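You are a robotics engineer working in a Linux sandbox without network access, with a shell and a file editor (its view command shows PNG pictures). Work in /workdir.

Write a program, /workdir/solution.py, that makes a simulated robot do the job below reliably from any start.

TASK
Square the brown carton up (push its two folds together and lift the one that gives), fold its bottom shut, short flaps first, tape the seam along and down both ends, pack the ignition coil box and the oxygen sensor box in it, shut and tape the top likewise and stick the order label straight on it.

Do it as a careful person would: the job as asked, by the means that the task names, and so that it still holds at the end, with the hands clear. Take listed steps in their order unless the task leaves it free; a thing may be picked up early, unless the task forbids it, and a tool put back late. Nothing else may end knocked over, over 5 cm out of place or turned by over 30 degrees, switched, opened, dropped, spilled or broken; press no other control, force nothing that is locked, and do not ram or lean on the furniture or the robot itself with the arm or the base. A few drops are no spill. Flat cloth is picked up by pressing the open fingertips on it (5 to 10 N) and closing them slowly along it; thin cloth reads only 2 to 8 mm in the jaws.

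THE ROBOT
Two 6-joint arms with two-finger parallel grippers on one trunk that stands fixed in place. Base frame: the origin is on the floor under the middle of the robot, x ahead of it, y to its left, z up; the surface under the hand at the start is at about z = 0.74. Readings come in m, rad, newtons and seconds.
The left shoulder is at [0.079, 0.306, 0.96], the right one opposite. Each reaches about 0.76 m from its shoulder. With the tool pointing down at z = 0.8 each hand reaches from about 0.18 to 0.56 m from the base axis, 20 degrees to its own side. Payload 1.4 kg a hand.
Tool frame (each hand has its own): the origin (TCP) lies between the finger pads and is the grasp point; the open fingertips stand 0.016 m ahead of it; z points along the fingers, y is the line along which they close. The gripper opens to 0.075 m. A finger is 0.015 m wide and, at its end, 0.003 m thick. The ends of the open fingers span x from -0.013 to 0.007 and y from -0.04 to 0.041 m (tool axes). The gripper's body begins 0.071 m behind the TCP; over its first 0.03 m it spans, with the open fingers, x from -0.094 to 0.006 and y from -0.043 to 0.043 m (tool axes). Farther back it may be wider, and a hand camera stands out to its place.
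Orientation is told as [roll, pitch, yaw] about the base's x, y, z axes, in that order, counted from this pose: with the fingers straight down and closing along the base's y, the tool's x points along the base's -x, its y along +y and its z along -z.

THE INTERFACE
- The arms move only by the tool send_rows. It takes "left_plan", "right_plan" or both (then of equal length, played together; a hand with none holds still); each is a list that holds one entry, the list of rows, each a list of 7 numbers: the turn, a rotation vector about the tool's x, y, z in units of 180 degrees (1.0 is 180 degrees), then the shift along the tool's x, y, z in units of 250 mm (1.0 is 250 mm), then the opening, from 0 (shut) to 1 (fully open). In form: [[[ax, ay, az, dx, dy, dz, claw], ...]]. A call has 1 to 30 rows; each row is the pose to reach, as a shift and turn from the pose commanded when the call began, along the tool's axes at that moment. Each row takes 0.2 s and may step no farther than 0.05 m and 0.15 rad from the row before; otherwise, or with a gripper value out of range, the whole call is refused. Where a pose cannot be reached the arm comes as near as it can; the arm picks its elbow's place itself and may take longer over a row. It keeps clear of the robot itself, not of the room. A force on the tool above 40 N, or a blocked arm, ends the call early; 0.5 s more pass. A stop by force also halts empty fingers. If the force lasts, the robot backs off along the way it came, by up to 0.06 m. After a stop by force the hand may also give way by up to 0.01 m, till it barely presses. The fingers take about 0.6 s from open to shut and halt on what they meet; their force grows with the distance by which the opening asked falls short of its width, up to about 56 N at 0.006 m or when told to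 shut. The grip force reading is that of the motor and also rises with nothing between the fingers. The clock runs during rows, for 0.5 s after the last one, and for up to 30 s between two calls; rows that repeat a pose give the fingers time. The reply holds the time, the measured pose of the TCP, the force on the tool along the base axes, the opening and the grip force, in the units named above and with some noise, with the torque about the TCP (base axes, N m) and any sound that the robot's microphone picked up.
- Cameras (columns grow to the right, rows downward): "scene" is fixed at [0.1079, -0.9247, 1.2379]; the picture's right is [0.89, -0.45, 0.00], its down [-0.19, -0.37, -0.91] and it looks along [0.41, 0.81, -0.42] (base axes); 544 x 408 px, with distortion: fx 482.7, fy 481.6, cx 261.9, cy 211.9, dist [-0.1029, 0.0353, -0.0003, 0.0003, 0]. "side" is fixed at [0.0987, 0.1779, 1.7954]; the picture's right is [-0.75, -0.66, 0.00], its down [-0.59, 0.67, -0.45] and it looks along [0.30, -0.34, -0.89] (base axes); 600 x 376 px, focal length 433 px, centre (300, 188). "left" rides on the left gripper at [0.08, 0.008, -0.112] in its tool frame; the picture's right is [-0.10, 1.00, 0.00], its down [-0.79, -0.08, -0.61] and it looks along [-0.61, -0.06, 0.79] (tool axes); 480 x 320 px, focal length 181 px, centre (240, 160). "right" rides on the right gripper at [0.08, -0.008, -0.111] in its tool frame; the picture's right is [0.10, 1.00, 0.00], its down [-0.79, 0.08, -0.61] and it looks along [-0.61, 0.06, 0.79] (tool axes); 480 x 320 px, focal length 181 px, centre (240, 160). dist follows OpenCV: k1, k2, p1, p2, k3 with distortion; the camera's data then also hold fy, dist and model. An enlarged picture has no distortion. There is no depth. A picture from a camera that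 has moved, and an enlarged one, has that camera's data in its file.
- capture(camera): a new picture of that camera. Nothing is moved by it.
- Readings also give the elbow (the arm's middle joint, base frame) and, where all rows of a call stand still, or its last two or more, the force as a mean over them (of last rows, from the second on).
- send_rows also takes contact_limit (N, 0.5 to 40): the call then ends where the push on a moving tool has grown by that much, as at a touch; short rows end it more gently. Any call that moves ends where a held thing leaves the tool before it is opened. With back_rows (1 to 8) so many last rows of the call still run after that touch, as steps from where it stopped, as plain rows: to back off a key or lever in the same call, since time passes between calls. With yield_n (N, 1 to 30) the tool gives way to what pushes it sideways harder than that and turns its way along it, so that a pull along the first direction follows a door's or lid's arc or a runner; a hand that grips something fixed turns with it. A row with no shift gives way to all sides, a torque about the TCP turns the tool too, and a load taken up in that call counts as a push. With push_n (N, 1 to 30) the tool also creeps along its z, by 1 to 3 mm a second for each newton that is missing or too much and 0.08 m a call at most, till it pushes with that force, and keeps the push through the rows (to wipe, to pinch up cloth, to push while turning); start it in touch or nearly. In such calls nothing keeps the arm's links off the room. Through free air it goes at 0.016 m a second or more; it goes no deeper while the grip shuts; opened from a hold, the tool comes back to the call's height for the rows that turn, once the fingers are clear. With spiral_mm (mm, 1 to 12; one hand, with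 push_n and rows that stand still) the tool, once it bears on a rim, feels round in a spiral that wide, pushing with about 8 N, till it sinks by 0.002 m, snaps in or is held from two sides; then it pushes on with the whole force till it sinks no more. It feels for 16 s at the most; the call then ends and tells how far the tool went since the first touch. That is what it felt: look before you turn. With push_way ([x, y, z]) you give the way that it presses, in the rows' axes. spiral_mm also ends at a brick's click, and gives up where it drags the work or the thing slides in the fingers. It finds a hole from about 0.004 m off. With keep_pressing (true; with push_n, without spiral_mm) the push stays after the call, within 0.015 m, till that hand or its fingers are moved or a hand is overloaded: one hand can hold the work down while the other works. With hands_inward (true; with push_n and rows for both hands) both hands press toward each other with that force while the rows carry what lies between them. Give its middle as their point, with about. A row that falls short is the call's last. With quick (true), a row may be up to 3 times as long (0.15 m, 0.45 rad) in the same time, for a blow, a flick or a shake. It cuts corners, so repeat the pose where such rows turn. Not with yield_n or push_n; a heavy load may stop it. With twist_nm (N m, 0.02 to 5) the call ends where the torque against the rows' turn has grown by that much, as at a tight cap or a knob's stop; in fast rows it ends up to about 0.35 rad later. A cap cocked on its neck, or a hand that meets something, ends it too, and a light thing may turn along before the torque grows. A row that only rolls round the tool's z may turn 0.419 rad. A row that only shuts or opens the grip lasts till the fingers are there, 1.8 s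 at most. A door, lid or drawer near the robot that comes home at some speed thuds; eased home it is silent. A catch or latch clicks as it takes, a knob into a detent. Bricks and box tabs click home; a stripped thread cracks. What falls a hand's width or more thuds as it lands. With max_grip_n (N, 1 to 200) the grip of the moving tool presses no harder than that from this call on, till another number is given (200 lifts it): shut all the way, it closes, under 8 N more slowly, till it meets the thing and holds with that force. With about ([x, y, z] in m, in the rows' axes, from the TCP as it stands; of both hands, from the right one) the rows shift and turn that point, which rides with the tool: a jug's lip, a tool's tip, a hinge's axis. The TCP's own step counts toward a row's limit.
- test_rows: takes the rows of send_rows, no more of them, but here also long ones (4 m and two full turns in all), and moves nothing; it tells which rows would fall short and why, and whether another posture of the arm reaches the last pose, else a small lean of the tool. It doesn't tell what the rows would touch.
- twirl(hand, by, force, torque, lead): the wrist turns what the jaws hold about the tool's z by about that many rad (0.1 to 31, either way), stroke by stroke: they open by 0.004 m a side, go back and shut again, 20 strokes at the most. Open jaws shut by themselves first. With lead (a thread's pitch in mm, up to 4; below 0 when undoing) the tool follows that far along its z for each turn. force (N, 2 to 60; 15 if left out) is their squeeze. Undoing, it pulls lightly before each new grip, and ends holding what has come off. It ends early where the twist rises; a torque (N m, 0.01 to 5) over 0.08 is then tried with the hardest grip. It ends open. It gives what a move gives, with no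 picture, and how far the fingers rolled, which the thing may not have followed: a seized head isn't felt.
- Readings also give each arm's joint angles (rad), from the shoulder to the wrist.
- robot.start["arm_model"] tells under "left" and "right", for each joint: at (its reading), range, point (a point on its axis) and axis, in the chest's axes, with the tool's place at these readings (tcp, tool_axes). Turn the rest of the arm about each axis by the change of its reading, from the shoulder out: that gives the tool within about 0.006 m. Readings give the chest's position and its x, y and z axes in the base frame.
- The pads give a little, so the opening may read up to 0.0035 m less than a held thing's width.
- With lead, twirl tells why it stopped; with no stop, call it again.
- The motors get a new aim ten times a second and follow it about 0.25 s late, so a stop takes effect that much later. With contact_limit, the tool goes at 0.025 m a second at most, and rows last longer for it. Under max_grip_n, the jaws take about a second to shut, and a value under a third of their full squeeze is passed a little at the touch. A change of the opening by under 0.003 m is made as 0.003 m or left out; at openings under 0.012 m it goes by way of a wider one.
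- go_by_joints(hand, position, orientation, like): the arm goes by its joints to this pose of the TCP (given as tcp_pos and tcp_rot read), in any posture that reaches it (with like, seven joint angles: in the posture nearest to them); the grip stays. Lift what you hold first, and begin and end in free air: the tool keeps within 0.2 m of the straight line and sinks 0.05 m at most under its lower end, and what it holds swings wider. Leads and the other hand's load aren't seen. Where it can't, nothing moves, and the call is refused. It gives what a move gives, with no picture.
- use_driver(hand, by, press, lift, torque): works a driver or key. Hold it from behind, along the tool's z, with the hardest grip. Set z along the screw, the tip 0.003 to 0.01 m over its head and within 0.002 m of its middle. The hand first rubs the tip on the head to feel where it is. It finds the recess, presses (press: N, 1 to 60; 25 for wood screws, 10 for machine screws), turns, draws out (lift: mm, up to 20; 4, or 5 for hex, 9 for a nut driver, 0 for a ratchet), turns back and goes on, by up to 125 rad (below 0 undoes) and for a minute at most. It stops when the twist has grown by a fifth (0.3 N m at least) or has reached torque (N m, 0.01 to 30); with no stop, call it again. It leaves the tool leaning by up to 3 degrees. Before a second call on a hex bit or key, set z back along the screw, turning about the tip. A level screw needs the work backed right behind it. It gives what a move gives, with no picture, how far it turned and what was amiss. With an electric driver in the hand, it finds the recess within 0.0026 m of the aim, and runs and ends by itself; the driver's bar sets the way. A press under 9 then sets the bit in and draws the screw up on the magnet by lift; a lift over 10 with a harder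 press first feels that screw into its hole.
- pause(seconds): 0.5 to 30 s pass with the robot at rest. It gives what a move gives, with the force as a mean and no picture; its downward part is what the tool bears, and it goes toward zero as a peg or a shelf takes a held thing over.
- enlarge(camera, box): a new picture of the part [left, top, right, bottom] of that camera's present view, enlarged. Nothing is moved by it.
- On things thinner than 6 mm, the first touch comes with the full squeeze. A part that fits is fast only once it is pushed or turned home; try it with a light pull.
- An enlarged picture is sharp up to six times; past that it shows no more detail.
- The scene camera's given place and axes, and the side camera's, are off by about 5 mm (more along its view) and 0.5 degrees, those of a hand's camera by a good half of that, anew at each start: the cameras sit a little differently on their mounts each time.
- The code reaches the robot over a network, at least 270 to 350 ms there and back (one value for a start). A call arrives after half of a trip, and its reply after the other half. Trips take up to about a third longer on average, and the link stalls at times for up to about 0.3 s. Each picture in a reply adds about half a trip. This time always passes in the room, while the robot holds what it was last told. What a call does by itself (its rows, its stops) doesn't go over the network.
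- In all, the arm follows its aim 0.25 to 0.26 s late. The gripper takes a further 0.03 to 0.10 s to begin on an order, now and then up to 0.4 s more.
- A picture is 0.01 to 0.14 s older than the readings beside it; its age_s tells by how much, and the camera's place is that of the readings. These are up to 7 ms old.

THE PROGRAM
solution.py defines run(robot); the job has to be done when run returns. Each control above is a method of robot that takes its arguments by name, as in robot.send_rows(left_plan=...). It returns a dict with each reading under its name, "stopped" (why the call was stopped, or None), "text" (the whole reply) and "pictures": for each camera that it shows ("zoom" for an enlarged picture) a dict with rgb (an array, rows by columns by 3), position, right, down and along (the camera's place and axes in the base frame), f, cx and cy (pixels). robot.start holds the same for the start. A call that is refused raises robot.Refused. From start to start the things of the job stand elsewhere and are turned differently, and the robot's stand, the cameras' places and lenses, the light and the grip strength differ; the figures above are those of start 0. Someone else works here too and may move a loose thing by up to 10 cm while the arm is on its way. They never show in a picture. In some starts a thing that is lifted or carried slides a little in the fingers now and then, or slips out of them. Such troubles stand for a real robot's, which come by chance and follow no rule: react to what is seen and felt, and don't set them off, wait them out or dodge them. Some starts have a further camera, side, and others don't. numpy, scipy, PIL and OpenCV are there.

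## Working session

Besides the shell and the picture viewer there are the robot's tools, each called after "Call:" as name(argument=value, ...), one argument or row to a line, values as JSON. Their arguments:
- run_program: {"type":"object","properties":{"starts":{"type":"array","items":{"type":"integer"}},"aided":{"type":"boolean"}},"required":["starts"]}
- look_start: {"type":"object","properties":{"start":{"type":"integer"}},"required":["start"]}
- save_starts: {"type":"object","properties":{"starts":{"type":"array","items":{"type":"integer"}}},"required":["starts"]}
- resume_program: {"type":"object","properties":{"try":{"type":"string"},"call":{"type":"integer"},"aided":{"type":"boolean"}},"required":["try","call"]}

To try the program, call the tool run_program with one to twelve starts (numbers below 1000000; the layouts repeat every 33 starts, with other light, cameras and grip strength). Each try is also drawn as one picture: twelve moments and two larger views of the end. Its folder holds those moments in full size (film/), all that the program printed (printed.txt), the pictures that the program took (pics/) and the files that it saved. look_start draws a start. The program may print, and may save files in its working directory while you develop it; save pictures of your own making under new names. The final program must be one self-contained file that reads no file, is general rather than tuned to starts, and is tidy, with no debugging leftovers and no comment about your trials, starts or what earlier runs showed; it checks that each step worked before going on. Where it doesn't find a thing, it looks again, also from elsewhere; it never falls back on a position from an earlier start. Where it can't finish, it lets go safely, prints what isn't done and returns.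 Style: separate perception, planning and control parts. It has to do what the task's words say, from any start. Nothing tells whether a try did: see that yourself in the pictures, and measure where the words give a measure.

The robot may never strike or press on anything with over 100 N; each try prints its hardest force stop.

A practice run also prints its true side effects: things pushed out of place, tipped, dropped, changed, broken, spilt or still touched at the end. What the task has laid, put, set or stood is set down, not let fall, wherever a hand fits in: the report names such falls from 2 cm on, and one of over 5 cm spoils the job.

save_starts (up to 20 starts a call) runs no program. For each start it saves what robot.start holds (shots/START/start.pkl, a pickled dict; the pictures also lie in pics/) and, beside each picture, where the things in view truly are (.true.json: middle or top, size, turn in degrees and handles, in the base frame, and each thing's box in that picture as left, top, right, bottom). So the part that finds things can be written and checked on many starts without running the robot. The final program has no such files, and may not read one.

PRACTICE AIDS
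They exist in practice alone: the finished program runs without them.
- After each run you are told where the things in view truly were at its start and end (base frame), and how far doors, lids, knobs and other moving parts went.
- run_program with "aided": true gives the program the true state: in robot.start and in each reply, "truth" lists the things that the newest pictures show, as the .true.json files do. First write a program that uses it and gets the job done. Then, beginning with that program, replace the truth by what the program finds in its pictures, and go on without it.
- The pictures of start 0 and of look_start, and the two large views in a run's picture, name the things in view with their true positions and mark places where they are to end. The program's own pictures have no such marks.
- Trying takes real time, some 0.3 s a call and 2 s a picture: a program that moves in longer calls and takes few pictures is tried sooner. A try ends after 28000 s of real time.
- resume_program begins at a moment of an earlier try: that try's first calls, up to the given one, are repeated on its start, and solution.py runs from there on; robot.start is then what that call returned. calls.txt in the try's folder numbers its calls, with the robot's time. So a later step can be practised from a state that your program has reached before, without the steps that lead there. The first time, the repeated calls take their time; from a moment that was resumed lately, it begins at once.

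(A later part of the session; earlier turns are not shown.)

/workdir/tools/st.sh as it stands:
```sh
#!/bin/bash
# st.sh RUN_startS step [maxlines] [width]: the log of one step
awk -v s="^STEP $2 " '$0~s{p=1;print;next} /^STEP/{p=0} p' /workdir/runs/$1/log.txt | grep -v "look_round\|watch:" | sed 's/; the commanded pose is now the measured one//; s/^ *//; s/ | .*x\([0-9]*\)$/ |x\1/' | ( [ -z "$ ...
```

```bash
cd /workdir && for d in runs/070_start* runs/067_start*; do echo $d $(grep -A1 "lay_down" $d/log.txt | grep "lay_down" | sed -n 4p | cut -c1-200); done; echo; grep -B3 "holds the" runs/070_start{99,100,101,104,109}/log.txt | cut -c1-200 | sed 's/ C\[.*//; s/log.txt//; s/runs.070_start//'
```

```text
runs/070_start100 . 603 c238 lay_down:2145 |l [412 2 918] e[-1 -3 2] F[-5 8 -1] w0.0 |r [457 -208 918] e[-2 0 2] F[-1 -6 -1] w0.0 C[454 -103 944] -78 t163 lw=89
runs/070_start101 . 568 c220 lay_down:2145 |l [403 -4 920] e[-0 -2 4] F[-3 8 -1] w0.0 |r [449 -213 917] e[-3 1 1] F[-1 -7 -1] w0.0 C[429 -114 948] -76 t174 lw=89
runs/070_start104 . 715 c303 lay_down:2145 |l [404 -0 922] e[2 -2 6] F[-4 8 -0] w0.0 |r [443 -211 915] e[-2 1 -1] F[-1 -7 -0] w0.0 C[437 -111 947] -78 t164 lw=90
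runs/070_start105 . 515 c192 lay_down:2145 |l [407 4 920] e[0 -2 4] F[-4 8 0] w0.0 |r [456 -207 920] e[1 0 4] F[-1 -7 -1] w0.0 C[424 -106 952] -76 t158 lw=89
runs/070_start106 . 572 c219 lay_down:2145 |l [404 4 919] e[-5 -3 3] F[-4 8 -1] w0.0 |r [453 -208 921] e[2 -1 5] F[0 -7 -0] w0.0 C[432 -106 950] -76 t168 lw=89
runs/070_start109 . 573 c226 lay_down:2145 |l [401 2 916] e[-2 -1 0] F[-5 8 -1] w0.0 |r [445 -210 919] e[-1 1 3] F[-0 -7 -0] w0.0 C[429 -102 947] -77 t167 lw=90
runs/070_start112 . 547 c205 lay_down:2145 |l [409 -1 921] e[-2 -2 5] F[-3 8 -0] w0.0 |r [453 -212 916] e[-1 1 0] F[2 -7 -0] w0.0 C[418 -115 940] -77 t130 lw=89
runs/070_start113 . 574 c223 lay_down:2145 |l [401 -2 921] e[-3 -2 5] F[-4 7 0] w0.0 |r [450 -213 918] e[-3 -0 2] F[-2 -5 -1] w0.0 C[423 -112 949] -75 t166 lw=89
runs/070_start120 . 636 c244 lay_down:2145 |l [408 6 914] e[-0 1 -2] F[-3 8 -1] w0.0 |r [454 -207 922] e[0 2 6] F[0 -8 -0] w0.0 C[420 -102 949] -77 t158 lw=89
runs/070_start123 . 706 c300 lay_down:2145 |l [410 4 919] e[0 0 3] F[-4 8 -1] w0.0 |r [453 -209 919] e[-2 0 3] F[-2 -6 -1] w0.0 C[444 -105 945] -79 t160 lw=89
runs/070_start125 . 552 c205 lay_down:2145 |l [410 5 915] e[-0 -1 -1] F[-4 8 -1] w0.0 |r [453 -207 920] e[-1 1 4] F[-1 -5 -1] w0.0 C[432 -103 945] -79 t165 lw=89
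runs/070_start99 . 648 c265 lay_down:2145 |l [402 -1 917] e[-4 -3 1] F[-4 8 -0] w0.0 |r [460 -210 922] e[3 0 6] F[-2 -7 -1] w0.0 C[434 -106 951] -76 t175 lw=89
runs/067_start11 . 503 c192 lay_down:2008 |l [407 5 914] e[-1 -1 -2] F[-4 9 -0] w0.0 |r [456 -207 920] e[1 0 4] F[0 -8 -1] w0.0 C[434 -101 944] -77 t176 lw=89
runs/067_start12 . 531 c204 lay_down:2008 |l [409 -0 918] e[-0 -3 2] F[-5 9 -0] w0.0 |r [454 -210 920] e[-1 0 4] F[0 -6 -1] w0.0 C[428 -107 950] -77 t162 lw=89
runs/067_start15 . 535 c201 lay_down:2008 |l [404 2 917] e[-1 -3 1] F[-3 9 -0] w0.0 |r [448 -211 918] e[0 -2 2] F[0 -8 -1] w0.0 C[436 -106 946] -78 t165 lw=90
runs/067_start16 . 633 c250 lay_down:2008 |l [408 1 917] e[-0 -2 1] F[-3 8 -1] w0.0 |r [452 -212 920] e[2 -1 4] F[-1 -6 0] w0.0 C[427 -104 950] -78 t174 lw=90
runs/067_start18 . 597 c235 lay_down:2008 |l [402 -3 918] e[-4 -4 2] F[-3 8 0] w0.0 |r [455 -212 918] e[2 -0 2] F[-0 -6 -0] w0.0 C[441 -104 945] -76 t160 lw=89
runs/067_start19 . 525 c205 lay_down:2008 |l [403 1 913] e[-4 -1 -3] F[-4 7 -0] w0.0 |r [452 -211 917] e[-1 -1 1] F[0 -7 -1] w0.0 C[433 -101 941] -78 t159 lw=89
runs/067_start20 . 578 c224 lay_down:2008 |l [397 -2 913] e[-8 -2 -3] F[-5 10 -2] w0.0 |r [446 -214 917] e[-1 -0 1] F[1 -8 0] w0.0 C[424 -111 944] -77 t175 lw=89
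runs/067_start22 . 570 c213 lay_down:2008 |l [409 0 920] e[-3 -1 4] F[-4 8 -1] w0.0 |r [457 -211 919] e[-0 1 3] F[-2 -6 -1] w0.0 C[450 -101 949] -77 t161 lw=89
runs/067_start23 . 663 c264 lay_down:2008 |l [423 -1 916] e[-2 -1 0] F[-4 10 -1] w0.0 |r [475 -212 917] e[-1 0 1] F[0 -8 -1] w0.0 C[455 -107 945] -76 t160 lw=89
runs/067_start3
runs/067_start30 . 504 c192 lay_down:2008 |l [411 5 921] e[-3 -1 5] F[-4 7 0] w0.0 |r [456 -207 919] e[1 0 3] F[-0 -7 -1] w0.0 C[428 -101 952] -76 t164 lw=89
runs/067_start9 . 583 c220 lay_down:2008 |l [404 6 917] e[-3 -3 1] F[-3 8 0] w0.0 |r [451 -205 919] e[1 0 3] F[-2 -6 -0] w0.0 C[434 -102 948] -76 t178 lw=90

99/-    . 727 c300 seize:1790 |r [337 106 847] e[1 1 -3] F[-2 -0 1] w74.6
99/-  m50 ok coil [342 105] [-45.0] E[-9 1] 0 t0 | ri50/50 x2
99/-    . 730 c302 seize:1793 |r [339 107 789] e[1 -1 29] F[2 -1 11] w74.6
99/:PRINT Trying to pack the first box: something holds the right hand back [('pack', 2166), ('take', 1801), ('seize', 1793), ('go', 1664)]
--
99/-    . 1198 c479 tape:2093 |r [520 -180 1043] e[4 -1 -4] F[0 0 4] w21.8 R[1 -101 15] lw=89 ft=90 rt=90 bt=90 lt=90
99/-  FEEL [4 -7 -5]
99/-    . 1202 c480 tape:2095 |r [483 -172 1022] e[40 -53 -21] F[9 -7 -3] w22.1 R[-34 -119 -4] lw=89 ft=90 rt=90 bt=90 lt=90
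99/:PRINT Trying to tape the top: something holds the right hand back [('tape', 2095), ('go', 1664)]
--
99/-    . 1283 c504 seize:1790 |r [370 -701 855] e[-1 -11 11] F[-1 3 -1] w74.9 lw=89 ft=90 rt=90 bt=90 lt=90
99/-  m89 ok gun [402 -650] [33.6 -0.0 0.0] E[-8 0] 1 t0 | ri87/87 sc48/58 si53/55 x2
99/-    . 1286 c508 seize:1793 |r [371 -704 768] e[-0 -11 14] F[-1 0 1] w74.9 lw=89 ft=90 rt=90 bt=90 lt=90
99/:PRINT Trying to tape the top: something holds the right hand back [('tape', 2085), ('take', 1801), ('seize', 1793), ('go', 1664)]
--
100/-    . 74 c37 seize:1790 |l [442 79 854] e[0 -1 4] F[0 0 0] w74.9
100/-  m11 ok coil [439 82] [26.6] E[-10 0] -0 t0 | le44/45 ri13/18 sc29/29 x1
100/-    . 78 c41 seize:1793 |l [441 81 783] e[2 -2 23] F[-2 2 11] w74.6
100/:PRINT Trying to make room: something holds the left hand back [('make_room', 1915), ('carry', 1827), ('take', 1801), ('seize', 1793)]
--
101/-    . 1186 c464 take_label:2188 |l [611 80 864] e[7 -9 -1] F[1 0 1] w35.6
101/-  m72 ok label [680 60] [-23.0] E[-6 1] -0 t0 | le47/47 si30/30 sc18/18 x17
101/-    . 1190 c468 take_label:2189 |l [651 70 825] e[7 -6 10] F[-3 1 2] w35.6
101/:PRINT Trying to lay the label on: something holds the left hand back [('lay_label', 2200), ('take_label', 2189), ('go', 1664)]
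--
104/-    . 62 c31 seize:1790 |l [292 126 852] e[-0 4 2] F[1 -1 -0] w75.0
104/-  m10 ok coil [292 124] [-89.8] E[-6 3] 0 t0 | le51/51 ri23/23 x9
104/-    . 65 c34 seize:1793 |l [295 122 779] e[4 -1 20] F[-6 2 21] w74.4 lw=2
104/:PRINT Trying to make room: something holds the left hand back [('make_room', 1915), ('carry', 1827), ('take', 1801), ('seize', 1793)]
--
104/-    . 1239 c499 take_label:2188 |l [543 143 862] e[9 -2 -3] F[-0 -0 1] w35.7
104/-  m80 ok label [612 163] [13.9] E[-7 2] -0 t0 | le42/42 si28/28 sc20/20 x8
104/-    . 1243 c503 take_label:2189 |l [581 148 822] e[8 -6 7] F[-2 1 2] w35.7
104/:PRINT Trying to lay the label on: something holds the left hand back [('lay_label', 2200), ('take_label', 2189), ('go', 1664)]
--
109/-    . 63 c29 seize:1790 |l [365 56 847] e[-2 1 2] F[1 0 1] w74.9 lw=2
109/-  m10 ok sensor [363 58] [12.0] E[-3 0] -0 t0 | le42/42 ri13/18 x3
109/-    . 66 c32 seize:1793 |l [381 46 776] e[17 -13 21] F[-1 1 7] w74.9
109/:PRINT Trying to make room: something holds the left hand back [('make_room', 1915), ('carry', 1827), ('take', 1801), ('seize', 1793)]
```

```bash
cd /workdir && for d in runs/070_start* runs/067_start*; do grep -B1 FEEL $d/log.txt | grep -o "FEEL.*\|R\[[^]]*\]" | tr '\n' ' ' | sed 's/FEEL //g' | fold -w 1000 | awk -v d=$d '{print d, $0}' | cut -c6-300; done; tools/st.sh 070_start113 4 12 250
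```

```text
070_start100 R[-2 -120 -46] [-1 5 -5] R[-4 -96 16] [-3 -1 -6] R[4 101 13] [4 7 0] R[-11 123 -19] [-10 -10 4] R[-4 -119 -48] [-3 3 -6] R[-3 -97 15] [-1 -2 -6] R[4 96 13] [7 4 1] R[-10 123 -29] [-11 -7 -7] 
070_start101 R[-1 -118 -43] [0 3 2] R[-2 -90 16] [-4 3 -2] R[6 99 13] [1 2 1] R[6 124 -23] [-6 -5 3] R[-1 -117 -42] [2 2 3] R[-4 -90 15] [-5 3 -4] R[6 100 13] [5 5 3] R[-4 123 -18] [-7 -8 4] 
070_start104 R[-3 -118 -46] [-2 1 -4] R[-2 -97 15] [-2 -1 -4] R[3 94 13] [3 1 1] R[-3 123 -21] [-6 -8 2] R[1 -118 -44] [-2 1 -1] R[1 -94 15] [-3 1 -5] R[5 94 12] [4 1 2] R[-2 123 -24] [-4 -6 -0] 
070_start105 R[-1 -119 -41] [-2 2 1] R[-3 -91 16] [-4 3 -3] R[2 95 13] [2 3 0] R[-6 123 -19] [-7 -6 2] R[-3 -118 -46] [-1 -0 -4] R[-3 -94 14] [-2 1 -4] R[1 93 12] [3 3 2] R[-3 123 -22] [-4 -3 0] 
070_start106 R[-3 -119 -44] [-0 2 0] R[-4 -95 16] [-1 -1 -3] R[7 99 13] [6 5 2] R[-3 123 -17] [-8 -9 5] R[-4 -116 -41] [-2 1 2] R[-8 -89 15] [-6 2 -4] R[2 95 12] [4 2 4] R[-5 124 -19] [-6 -5 3] 
070_start109 R[-0 -117 -41] [-1 3 1] R[-8 -94 16] [-6 -0 -4] R[1 100 13] [4 5 1] R[-5 123 -14] [-7 -7 6] R[-2 -118 -46] [-1 3 -4] R[-5 -96 15] [-3 1 -6] R[2 95 12] [3 0 3] R[-6 123 -21] [-8 -7 1] 
070_start112 R[-4 -118 -46] [-1 2 -4] R[-3 -95 16] [-2 0 -4] R[1 93 13] [1 0 1] R[-5 123 -19] [-4 -5 2] 
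070_start113 R[-4 -119 -48] [-3 2 -7] R[-4 -96 16] [-1 -1 -4] R[-2 92 12] [1 -1 1] R[-10 124 -20] [-5 -5 1] R[-6 -116 -44] [-3 0 -2] R[-9 -92 15] [-7 2 -4] R[-2 91 13] [2 2 1] R[-6 124 -19] [-3 -2 4] 
070_start120 R[-4 -119 -44] [-3 4 -2] R[-5 -94 16] [-3 -1 -4] R[2 95 13] [2 0 2] R[-4 123 -16] [-4 -8 5] R[-2 -119 -44] [-1 2 -3] R[-2 -92 15] [-1 1 -3] R[-1 91 12] [1 -1 2] R[-3 123 -21] [-3 -3 2] 
070_start123 R[-3 -117 -41] [-2 2 0] R[-6 -91 16] [-4 4 -5] R[1 97 14] [1 4 1] R[-8 124 -17] [-6 -7 4] 
070_start125 R[0 -117 -45] [-1 2 -4] R[2 -95 16] [-0 -0 -4] R[5 96 13] [6 3 0] R[-3 124 -20] [-5 -7 2] R[-2 -119 -42] [-1 -0 0] R[-3 -93 15] [-6 4 -5] R[4 94 12] [4 3 1] R[-4 121 -20] [-5 -4 3] 
070_start99 R[-3 -121 -43] [0 -0 1] R[-5 -93 17] [-2 2 -3] R[2 92 13] [7 -0 1] R[-6 122 -26] [-4 -7 -6] R[-4 -118 -50] [-1 -1 -7] R[1 -101 15] [4 -7 -5] R[1 -119 -41] [1 0 3] R[-1 -94 15] [-1 1 -3] R[-2 77 12] [1 -13 6] 
067_start11 R[-1 -118 -40] [-1 3 2] R[-2 -96 16] [-3 -0 -3] R[1 94 14] [-0 -0 1] R[-1 124 -14] [-3 -7 8] R[-1 -118 -42] [1 0 0] R[-7 -92 15] [-4 2 -4] R[-1 91 12] [2 -1 2] R[-4 123 -20] [-1 -3 4] 
067_start12 R[-2 -118 -41] [-1 2 2] R[-8 -91 16] [-6 5 -4] R[3 103 12] [3 7 1] R[-6 123 -17] [-7 -8 5] R[-2 -118 -45] [-1 -2 -1] R[-3 -95 15] [-2 -0 -4] R[3 95 12] [4 2 3] R[-6 123 -22] [-7 -5 0] 
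067_start15 R[2 -119 -44] [-0 1 -1] R[3 -94 16] [-1 0 -3] R[5 97 13] [2 4 1] R[-0 123 -17] [-3 -5 4] R[1 -118 -45] [0 -1 -1] R[-3 -93 15] [-3 1 -3] R[-1 89 12] [1 1 1] R[-5 124 -23] [-3 -0 1] 
067_start16 R[0 -118 -47] [-1 -1 -4] R[2 -93 16] [1 -2 -3] R[7 92 14] [10 -1 3] R[-5 124 -26] [-3 -5 -5] R[-2 -116 -44] [-0 -2 -2] R[-3 -93 16] [-1 1 -4] R[7 90 13] [7 -2 4] R[-4 123 -28] [-5 -3 -6] 
067_start18 R[-6 -119 -50] [-2 3 -6] R[-2 -103 15] [3 -6 -3] R[-2 92 13] [2 0 1] R[-9 121 -21] [-5 -5 -1] R[-3 -120 -43] [0 -1 1] R[-6 -96 15] [-4 1 -3] R[-1 91 12] [4 4 2] R[-6 122 -19] [-2 1 3] 
067_start19 R[-6 -120 -45] [-1 1 -3] R[-5 -101 16] [1 -4 -2] R[-0 91 13] [3 1 2] R[-5 123 -17] [-0 -3 5] R[-4 -118 -45] [-1 -0 -3] R[-8 -98 15] [-4 -2 -4] R[-2 88 13] [0 -2 2] R[-5 123 -18] [-0 -1 4] 
067_start20 R[-5 -119 -46] [-3 1 -4] R[-2 -98 17] [-1 -2 -3] R[2 94 13] [3 -0 2] R[-2 123 -17] [-2 -6 4] R[-3 -119 -42] [-0 -0 1] R[-4 -95 16] [-4 2 -4] R[-0 91 13] [2 -1 2] R[-4 123 -17] [-1 -3 7] 
067_start22 R[-1 -118 -43] [0 2 -1] R[-6 -95 16] [-5 0 -4] R[-1 99 12] [4 6 1] R[-9 124 -16] [-4 -5 4] R[-3 -118 -44] [-1 1 -3] R[-8 -92 15] [-5 1 -6] R[-1 93 12] [4 3 3] R[-9 124 -22] [-7 -3 0] 
067_start23 R[-0 -119 -41] [-1 1 1] R[-4 -95 16] [-5 1 -3] R[4 98 13] [1 4 1] R[-4 124 -14] [-6 -8 8] R[-2 -117 -43] [2 1 0] R[-2 -95 15] [2 -1 -4] R[4 95 13] [5 3 2] R[-7 123 -24] [-9 -4 -2] 
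067_start30 R[-4 -116 -45] [-1 2 -2] R[-4 -94 16] [-1 0 -3] R[0 99 13] [5 6 0] R[-8 123 -21] [-7 -6 -1] R[-2 -118 -42] [1 0 2] R[-9 -91 16] [-4 3 -4] R[3 98 12] [4 7 2] R[-7 123 -17] [-8 -3 2] 
067_start9 R[-1 -119 -43] [-1 3 0] R[-4 -91 16] [-3 1 -4] R[6 97 13] [4 5 1] R[-2 123 -18] [-6 -7 3] 
STEP 4 square the carton up t=74 call=36 real=169
. 79 c37 square_up:1941 |l [429 -3 824] e[-2 -1 -7] F[1 -1 -0] w0.0
. 82 c38 square_up:1942 |r [428 -401 842] e[1 -1 7] F[-2 1 0] w8.0
m11 ok carton [433 -199] [-0.4 1.8 -0.0 0.0 -0.0 -0.0] E[-3 1 -0] 1 t0 lw=2 |x13
TEXT send_rows ['stopped in row 21 (left hand): the force on the tool passed its limit at 40 N (the readings are from after the stop)']
. 91 c44 square_up:1945 |l [430 -12 741] e[-0 -0 -0] F[1 0 1] w0.0 |r [435 -383 747] e[0 0 0] F[-0 -0 -0] w8.0
PRINT Trying to square the carton up: stopped in row 21 (left hand): the force on the tool passed its limit at 40 N (the readings are from after the stop) [('square_up', 1945), ('move', 1610), ('play', 2326), ('play', 1595)]
. 92 c45 let_go:1741 |l [428 -13 741] e[-1 -1 0] F[2 0 -1] w0.0
. 94 c46 let_go:1742 |l [429 -15 745] e[-1 -3 5] F[-0 -1 1] w20.0
. 97 c47 let_go:1743 |l [425 19 806] e[-1 1 -2] F[2 -1 0] w20.0
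. 98 c48 let_go:1741 |r [435 -384 747] e[0 -0 -0] F[-1 1 1] w8.0
. 100 c49 let_go:1742 |r [435 -379 754] e[-0 4 7] F[-3 1 2] w28.0
```

```bash
cd /workdir && tools/st.sh 070_start123 19 140 170 | grep -v "leaflet\|ok label\|ok carton" | tail -n +8
```

```text
. 1103 c457 tape:2084 |l [362 -77 939] e[-4 -3 -3] F[2 -4 1] w74.8
. 1111 c459 seize:1790 |r [432 -672 847] e[-3 -2 3] F[-2 3 -0] w75.0
m74 ok gun [474 -635] [24.1 0.0 0.0] E[-2 5] 0 t0 |x1
. 1114 c462 seize:1793 |r [434 -673 754] e[-3 -1 -0] F[-2 2 0] w75.0
. 1116 c463 seize:1794 |r [433 -672 748] e[-4 0 -6] F[1 -3 2] w21.8
. 1118 c464 take:1803 |r [435 -672 776] e[-2 1 -8] F[-2 2 -4] w21.8
TEXT send_rows ['stopped in row 13 (right hand): the held thing left the tool']
. 1127 c467 tape:2086 |r [586 -232 1045] e[0 -0 -0] F[1 0 -1] w0.0 R[18 -179 -105]
PRINT Trying to tape the top: stopped in row 13 (right hand): the held thing left the tool [('tape', 2086), ('travel', 1668), ('travel', 1626), ('play', 2326)]
. 1128 c468 let_go:1741 |l [362 -77 939] e[1 -0 -0] F[0 1 1] w74.8
. 1130 c469 let_go:1742 |l [362 -77 939] e[0 -0 -0] F[-0 1 -0] w74.8
. 1132 c470 let_go:1743 |l [338 -57 1000] e[1 -1 -5] F[1 -0 -0] w74.8
m77 NO gun [474 -635] [24.1 0.0 0.0] E[-158 -319] -102 t90 |x1
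m78 NO gun [618 -320] [120.0 0.0 0.0] E[-14 -4] -6 t90 |x4
m79 ok gun [631 -307] [126.7 -90.0 -22.0] E[-1 9] 1 t90 |x1
. 1177 c486 draw_near:1852 |r [607 -280 891] e[3 3 3] F[-3 -0 -0] w0.0
m81 ok gun [632 -306] [127.2 -90.0 -22.1] E[-0 10] 1 t90 |x10
. 1188 c490 draw_near:1855 |r [419 -347 893] e[-6 -4 -5] F[2 -0 -1] w0.0
. 1191 c491 draw_near:1857 |r [385 -357 999] e[-4 -2 -5] F[0 0 -0] w75.0
m82 NO gun [452 -366] [127.2 -90.0 -22.0] E[-130 -31] -10 t176 |x7
m83 NO gun [575 -327] [120.0 0.0 0.0] E[-7 8] -17 t176 |x0
m84 NO gun [570 -327] [135.0 -90.0 -22.0] E[-12 8] -2 t176 |x4
m85 NO gun [538 -246] [-60.0 -90.0 48.0] E[-44 89] 163 t176 |x1
m86 ok gun [586 -321] [138.1 -180.0 -4.0] E[4 14] 1 t176 |x1
. 1198 c494 seize:1790 |r [622 -396 849] e[3 1 8] F[-2 0 -1] w75.0
m87 ok gun [588 -320] [137.9 -180.0 -4.0] E[6 15] 1 t176 |x0
. 1202 c497 seize:1793 |r [623 -398 749] e[2 -3 -2] F[0 0 -0] w75.0
. 1204 c498 seize:1794 |r [625 -398 750] e[4 -2 -1] F[-3 0 1] w21.8
. 1206 c499 take:1803 |r [619 -394 773] e[-2 2 -8] F[6 -1 -5] w21.8
. 1210 c500 put:1811 |r [392 -608 775] e[-1 -0 -6] F[2 -3 -5] w21.8
. 1212 c501 put:1812 |r [389 -611 755] e[-4 -3 6] F[1 -1 5] w21.8
. 1214 c502 release:1806 |r [389 -609 751] e[-4 -1 2] F[1 0 1] w75.0
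. 1216 c503 leave:1818 |r [399 -593 831] e[-2 1 -2] F[1 -1 -0] w75.0
m88 ok gun [455 -559] [60.8 -180.0 -4.0] E[10 -5] 1 t176 |x3
. 1224 c507 seize:1790 |r [389 -600 844] e[-2 2 4] F[-1 0 0] w75.0
m89 ok gun [451 -556] [60.8 -180.0 -4.0] E[9 -2] 2 t176 |x0
. 1228 c510 seize:1793 |r [390 -602 751] e[2 -2 1] F[-0 -0 0] w75.0
. 1230 c511 seize:1794 |r [390 -601 750] e[2 -1 -0] F[0 -0 2] w21.8
. 1231 c512 take:1803 |r [390 -601 778] e[2 -1 -3] F[0 0 -5] w21.8
TEXT send_rows ['stopped in row 6 (right hand): the held thing left the tool']
. 1238 c515 put:1811 |r [521 -554 918] e[0 1 -0] F[-0 1 1] w0.0
PRINT Trying to tape the top: stopped in row 6 (right hand): the held thing left the tool [('tape', 2079), ('right_gun', 1890), ('carry', 1828), ('put', 1811)]
. 1240 c516 let_go:1741 |r [521 -553 917] e[0 1 -1] F[-0 2 1] w0.0
. 1241 c517 let_go:1742 |r [521 -553 918] e[0 1 -1] F[0 1 1] w19.9
. 1244 c518 let_go:1743 |r [465 -569 947] e[-0 -1 -5] F[0 -0 -1] w19.9
m92 NO gun [451 -556] [60.8 -180.0 -4.0] |x0
m93 ok gun [700 -536] [-81.2 -0.0 -0.0] |x1
m94 NO gun [712 -585] [135.0 -90.0 -22.0] |x3
m95 NO gun [712 -592] [135.0 -90.0 48.0] |x3
m96 ok gun [692 -542] [-64.4 -180.0 -4.0] |x1
. 1294 c533 seize:1790 |r [675 -424 848] e[1 2 3] F[-3 -1 1] w75.0
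m98 ok gun [702 -527] [-65.5 -180.0 -4.0] E[-17 2] 2 t176 |x1
. 1297 c535 seize:1793 |r [668 -413 744] e[-18 -3 -11] F[-1 0 8] w75.0
PRINT Trying to tape the top: something holds the right hand back [('tape', 2079), ('right_gun', 1890), ('carry', 1830), ('draw_near', 1849)]
. 1299 c536 let_go:1741 |r [666 -412 743] e[-2 1 -0] F[5 0 -0] w75.0
. 1300 c537 let_go:1742 |r [666 -412 743] e[-2 1 -1] F[2 1 0] w75.0
. 1303 c538 let_go:1743 |r [649 -370 784] e[-3 -1 -11] F[2 1 -1] w75.0
m101 ok gun [702 -532] [-64.8 -180.0 -4.0] |x0
. 1340 c553 draw_near:1852 |r [724 -560 841] e[0 -0 5] F[-3 1 -0] w0.0
m103 ok gun [702 -530] [-63.5 -180.0 -4.0] E[-18 -2] 2 t176 |x6
. 1352 c558 draw_near:1855 |r [643 -558 833] e[-1 -0 -13] F[6 -2 -0] w0.0
. 1355 c559 draw_near:1857 |r [473 -480 1018] e[4 -2 -12] F[2 -0 -0] w75.0
m104 ok gun [666 -532] [-90.9 -180.0 -4.0] E[-20 3] 1 t176 |x1
. 1360 c563 draw_near:1852 |r [675 -566 840] e[2 1 4] F[-3 2 -0] w0.0
m105 ok gun [668 -532] [-90.1 -180.0 -4.0] E[-18 3] 2 t176 |x5
. 1372 c568 draw_near:1855 |r [511 -567 837] e[-4 -0 -9] F[-1 1 -1] w0.0
. 1375 c569 draw_near:1857 |r [418 -462 1009] e[-0 -2 -8] F[2 -1 0] w75.0
m106 ok gun [511 -534] [-98.0 -180.0 -4.0] E[-18 5] 0 t176 |x0
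. 1379 c572 seize:1790 |r [558 -469 849] e[4 1 8] F[-3 -0 0] w75.0
m107 ok gun [510 -532] [-97.7 -180.0 -4.0] E[-19 7] 0 t176 |x2
. 1382 c575 seize:1793 |r [551 -467 751] e[-2 2 1] F[2 -1 -1] w75.0
. 1384 c576 seize:1794 |r [551 -467 751] e[-2 2 0] F[0 0 1] w21.8
. 1386 c577 take:1803 |r [548 -466 774] e[-5 3 -7] F[-2 1 -4] w21.8
. 1393 c578 put:1811 |r [396 -603 785] e[0 -1 5] F[-1 0 -3] w21.8
. 1395 c579 put:1812 |r [395 -605 753] e[-1 -2 4] F[1 0 4] w21.8
. 1398 c580 release:1806 |r [395 -605 753] e[-0 -2 5] F[-0 0 -0] w75.0
. 1399 c581 leave:1818 |r [387 -610 824] e[-4 2 -10] F[-1 0 0] w75.0
m108 ok gun [459 -554] [61.0 -180.0 -4.0] E[11 -3] 1 t175 |x0
. 1404 c584 seize:1790 |r [393 -594 834] e[-3 4 -6] F[-1 0 0] w75.0
m109 ok gun [459 -555] [61.0 -180.0 -4.0] E[13 -5] 1 t174 |x1
. 1407 c587 seize:1793 |r [397 -602 754] e[2 -4 3] F[-0 -0 1] w75.0
. 1409 c588 seize:1794 |r [397 -601 752] e[1 -2 2] F[-0 0 2] w21.8
. 1410 c589 take:1803 |r [398 -601 780] e[3 -3 -1] F[0 0 -6] w21.8
TEXT send_rows ['stopped in row 5 (right hand): the held thing left the tool']
. 1414 c591 put:1811 |r [472 -620 829] e[0 0 -0] F[0 0 -1] w0.0
PRINT Trying to tape the top: stopped in row 5 (right hand): the held thing left the tool [('tape', 2079), ('right_gun', 1890), ('carry', 1828), ('put', 1811)]
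. 1415 c592 let_go:1741 |r [473 -621 830] e[2 -0 1] F[-3 3 0] w0.0
. 1416 c593 let_go:1742 |r [474 -622 831] e[2 -2 2] F[-0 1 0] w19.9
. 1419 c594 let_go:1743 |r [441 -630 891] e[1 -2 -4] F[-0 1 -1] w19.9
m112 ok gun [494 -573] [55.9 -180.0 -4.0] E[9 -4] 2 t176 |x1
. 1453 c609 seize:1790 |r [428 -611 844] e[2 -0 4] F[-2 3 -0] w75.0
m114 ok gun [494 -576] [55.3 -180.0 -4.0] E[9 -7] 1 t176 |x1
. 1456 c613 seize:1793 |r [427 -615 753] e[0 -2 2] F[-1 1 1] w75.0
. 1458 c614 seize:1794 |r [427 -615 749] e[-0 -2 -1] F[1 -1 4] w21.8
. 1460 c615 take:1803 |r [427 -614 774] e[-0 -1 -7] F[1 -1 -4] w21.8
. 1469 c617 put:1811 |r [469 -537 916] e[1 -0 -5] F[0 -1 -5] w21.8
. 1471 c618 put:1812 |r [468 -537 892] e[-0 -0 3] F[-0 -0 2] w21.8
. 1473 c619 release:1806 |r [468 -538 892] e[-0 -1 3] F[-1 -0 1] w75.0
. 1474 c620 leave:1818 |r [427 -557 934] e[-0 -2 -3] F[0 0 -2] w75.0
m115 ok gun [465 -561] [-57.6 -90.0 48.3] E[-17 13] 1 t90 |x6
. 1482 c624 draw_near:1852 |r [493 -589 893] e[3 -2 5] F[0 1 0] w0.0
m116 ok gun [467 -557] [-60.4 -90.0 47.8] E[-15 17] -1 t90 |x9
. 1490 c628 draw_near:1855 |r [447 -584 891] e[-3 -1 -7] F[4 -3 1] w0.0
. 1494 c629 draw_near:1857 |r [362 -512 1002] e[1 -1 -6] F[-1 0 0] w74.5
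m117 NO gun [427 -557] [-60.4 -90.0 48.0] E[9 22] -4 t0 |x2
m118 ok gun [418 -576] [-55.7 -0.0 0.0] E[-0 3] 0 t0 |x0
. 1500 c633 seize:1790 |r [372 -542 845] e[0 0 2] F[-1 0 1] w74.5
m119 ok gun [416 -578] [-55.7 -0.0 0.0] E[-2 1] 0 t0 |x2
. 1503 c636 seize:1793 |r [367 -544 753] e[-3 1 -0] F[-0 0 0] w74.5
. 1505 c637 seize:1794 |r [367 -544 752] e[-2 0 -1] F[-1 1 1] w21.8
. 1507 c638 take:1803 |r [369 -544 781] e[-1 -0 -2] F[1 -1 -6] w21.8
. 1512 c639 put:1811 |r [448 -618 787] e[-2 -2 5] F[-3 3 -4] w21.8
. 1514 c640 put:1812 |r [447 -618 752] e[-2 -2 1] F[0 0 4] w21.8
. 1516 c641 release:1806 |r [447 -617 746] e[-3 -1 -5] F[-0 0 0] w74.8
. 1518 c642 leave:1818 |r [445 -623 830] e[-1 1 -8] F[-3 3 -2] w74.8
m120 ok gun [458 -561] [60.6 -0.0 0.0] E[-6 4] 1 t0 |x1
. 1520 c645 seize:1790 |r [449 -618 833] e[1 -0 -10] F[2 -2 -0] w74.8
m121 ok gun [460 -558] [60.9 -0.0 0.0] E[-4 7] 1 t0 |x2
. 1524 c648 seize:1793 |r [450 -615 759] e[-1 0 6] F[0 -0 1] w74.8
```

```bash
cd /workdir && grep take_label runs/070_start{100,101,104,105,106,113,125}/log.txt | grep "2188\|2189" | cut -c1-110; for d in runs/070_start*; do echo $d $(grep -B1 "STEP 6 \|STEP 12 \|STEP 13 " $d/log.txt | grep " m[0-9]" | sed 's/.*| //' | tr '\n' ';'); done
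```

```text
runs/070_start100/log.txt:    . 1215 c473 take_label:2188 |l [591 124 864] e[1 -1 -1] F[-1 -0 2] w35.8 C[473 -
runs/070_start100/log.txt:    . 1220 c477 take_label:2189 |l [625 131 817] e[1 -1 2] F[-1 -0 0] w35.8 C[473 -5
runs/070_start101/log.txt:    . 1186 c464 take_label:2188 |l [611 80 864] e[7 -9 -1] F[1 0 1] w35.6 C[467 -55 
runs/070_start101/log.txt:    . 1190 c468 take_label:2189 |l [651 70 825] e[7 -6 10] F[-3 1 2] w35.6 C[467 -55
runs/070_start101/log.txt:PRINT Trying to lay the label on: something holds the left hand back [('lay_label', 
runs/070_start101/log.txt:    . 1224 c486 take_label:2188 |l [607 80 862] e[3 -9 -3] F[-0 -0 0] w35.6 C[467 -5
runs/070_start101/log.txt:    . 1228 c490 take_label:2189 |l [648 77 823] e[4 -1 8] F[-1 0 1] w35.6 C[467 -55 
runs/070_start104/log.txt:    . 1239 c499 take_label:2188 |l [543 143 862] e[9 -2 -3] F[-0 -0 1] w35.7 C[470 -
runs/070_start104/log.txt:    . 1243 c503 take_label:2189 |l [581 148 822] e[8 -6 7] F[-2 1 2] w35.7 C[470 -59
runs/070_start104/log.txt:PRINT Trying to lay the label on: something holds the left hand back [('lay_label', 
runs/070_start104/log.txt:    . 1279 c521 take_label:2188 |l [540 142 863] e[6 -3 -2] F[0 -0 1] w35.7 C[470 -5
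runs/070_start104/log.txt:    . 1284 c525 take_label:2189 |l [577 151 819] e[3 -4 4] F[-2 0 1] w35.7 C[470 -59
runs/070_start105/log.txt:    . 1042 c384 take_label:2188 |l [532 228 865] e[3 -1 -0] F[-0 0 1] w35.7 C[470 -5
runs/070_start105/log.txt:    . 1046 c388 take_label:2189 |l [568 230 815] e[2 0 0] F[-1 0 1] w35.7 lw=89 ft=9
runs/070_start106/log.txt:    . 1096 c417 take_label:2188 |l [439 138 866] e[1 0 1] F[1 0 1] w36.0 C[473 -54 7
runs/070_start106/log.txt:    . 1100 c421 take_label:2189 |l [476 136 816] e[-0 -2 1] F[-1 -1 2] w36.0 C[473 -
runs/070_start113/log.txt:    . 1121 c422 take_label:2188 |l [520 229 863] e[-1 -2 -2] F[2 -0 1] w35.7 C[464 -
runs/070_start113/log.txt:    . 1125 c426 take_label:2189 |l [559 234 815] e[2 1 -0] F[-1 -0 1] w35.7 C[464 -5
runs/070_start125/log.txt:    . 1108 c406 take_label:2188 |l [583 136 865] e[3 -4 0] F[0 -0 1] w36.0 C[459 -54
runs/070_start125/log.txt:    . 1113 c410 take_label:2189 |l [616 145 817] e[1 0 2] F[-1 1 1] w36.0 C[459 -54 
runs/070_start100 le53/54 ri98/99 si66/66 x5;le54/55 ri37/37 si92/92 x2;le56/58 ri45/46 sc78/78 x2;
runs/070_start101 le57/57 ri123/129 si52/54 x5;le54/54 ri37/37 sc109/109 x3;le51/55 ri44/44 sc29/32 x5;
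runs/070_start104 le57/57 ri100/100 sc71/72 x3;le50/53 ri36/37 sc99/100 x2;le56/56 ri47/47 sc49/49 x3;
runs/070_start105 le58/59 ri107/120 sc126/126 x7;le52/54 sc133/133 si79/79 x2;le54/57 ri44/44 sc144/151 x1;
runs/070_start106 le57/57 ri96/107 sc120/126 x3;le49/53 sc112/112 si96/96 x2;le50/55 ri44/45 sc144/147 x2;
runs/070_start109 le54/54 ri95/104 si71/74 x3;le46/54 ri36/36 sc100/100 x2;le52/55 ri44/46 si61/63 x3;
runs/070_start112 le54/54 ri115/119 si83/84 x3;le21/74 ri21/45 sc86/114 x9 > ri23/46 sc87/115 x18;
runs/070_start113 le56/56 ri100/103 sc94/95 x3;le52/53 ri37/37 sc104/104 x2;le53/54 ri45/52 sc123/123 x4;
runs/070_start120 le56/56 ri102/102 sc43/43 x2;le51/54 ri36/36 sc94/94 x1;le57/57 ri44/52 si58/58 x3;
runs/070_start123 le55/55 ri123/131 sc73/84 x4;le55/55 ri40/48 si100/102 x1;le54/57 ri46/47 sc82/82 x1;
runs/070_start125 le54/54 ri100/102 si55/55 x2;le54/54 ri48/48 sc99/99 x1;le57/57 ri44/45 si62/62 x3;
runs/070_start99 le54/56 ri101/107 sc94/98 x4;le52/53 ri36/36 si91/91 x1;le49/55 ri47/47 sc114/114 x3;
```

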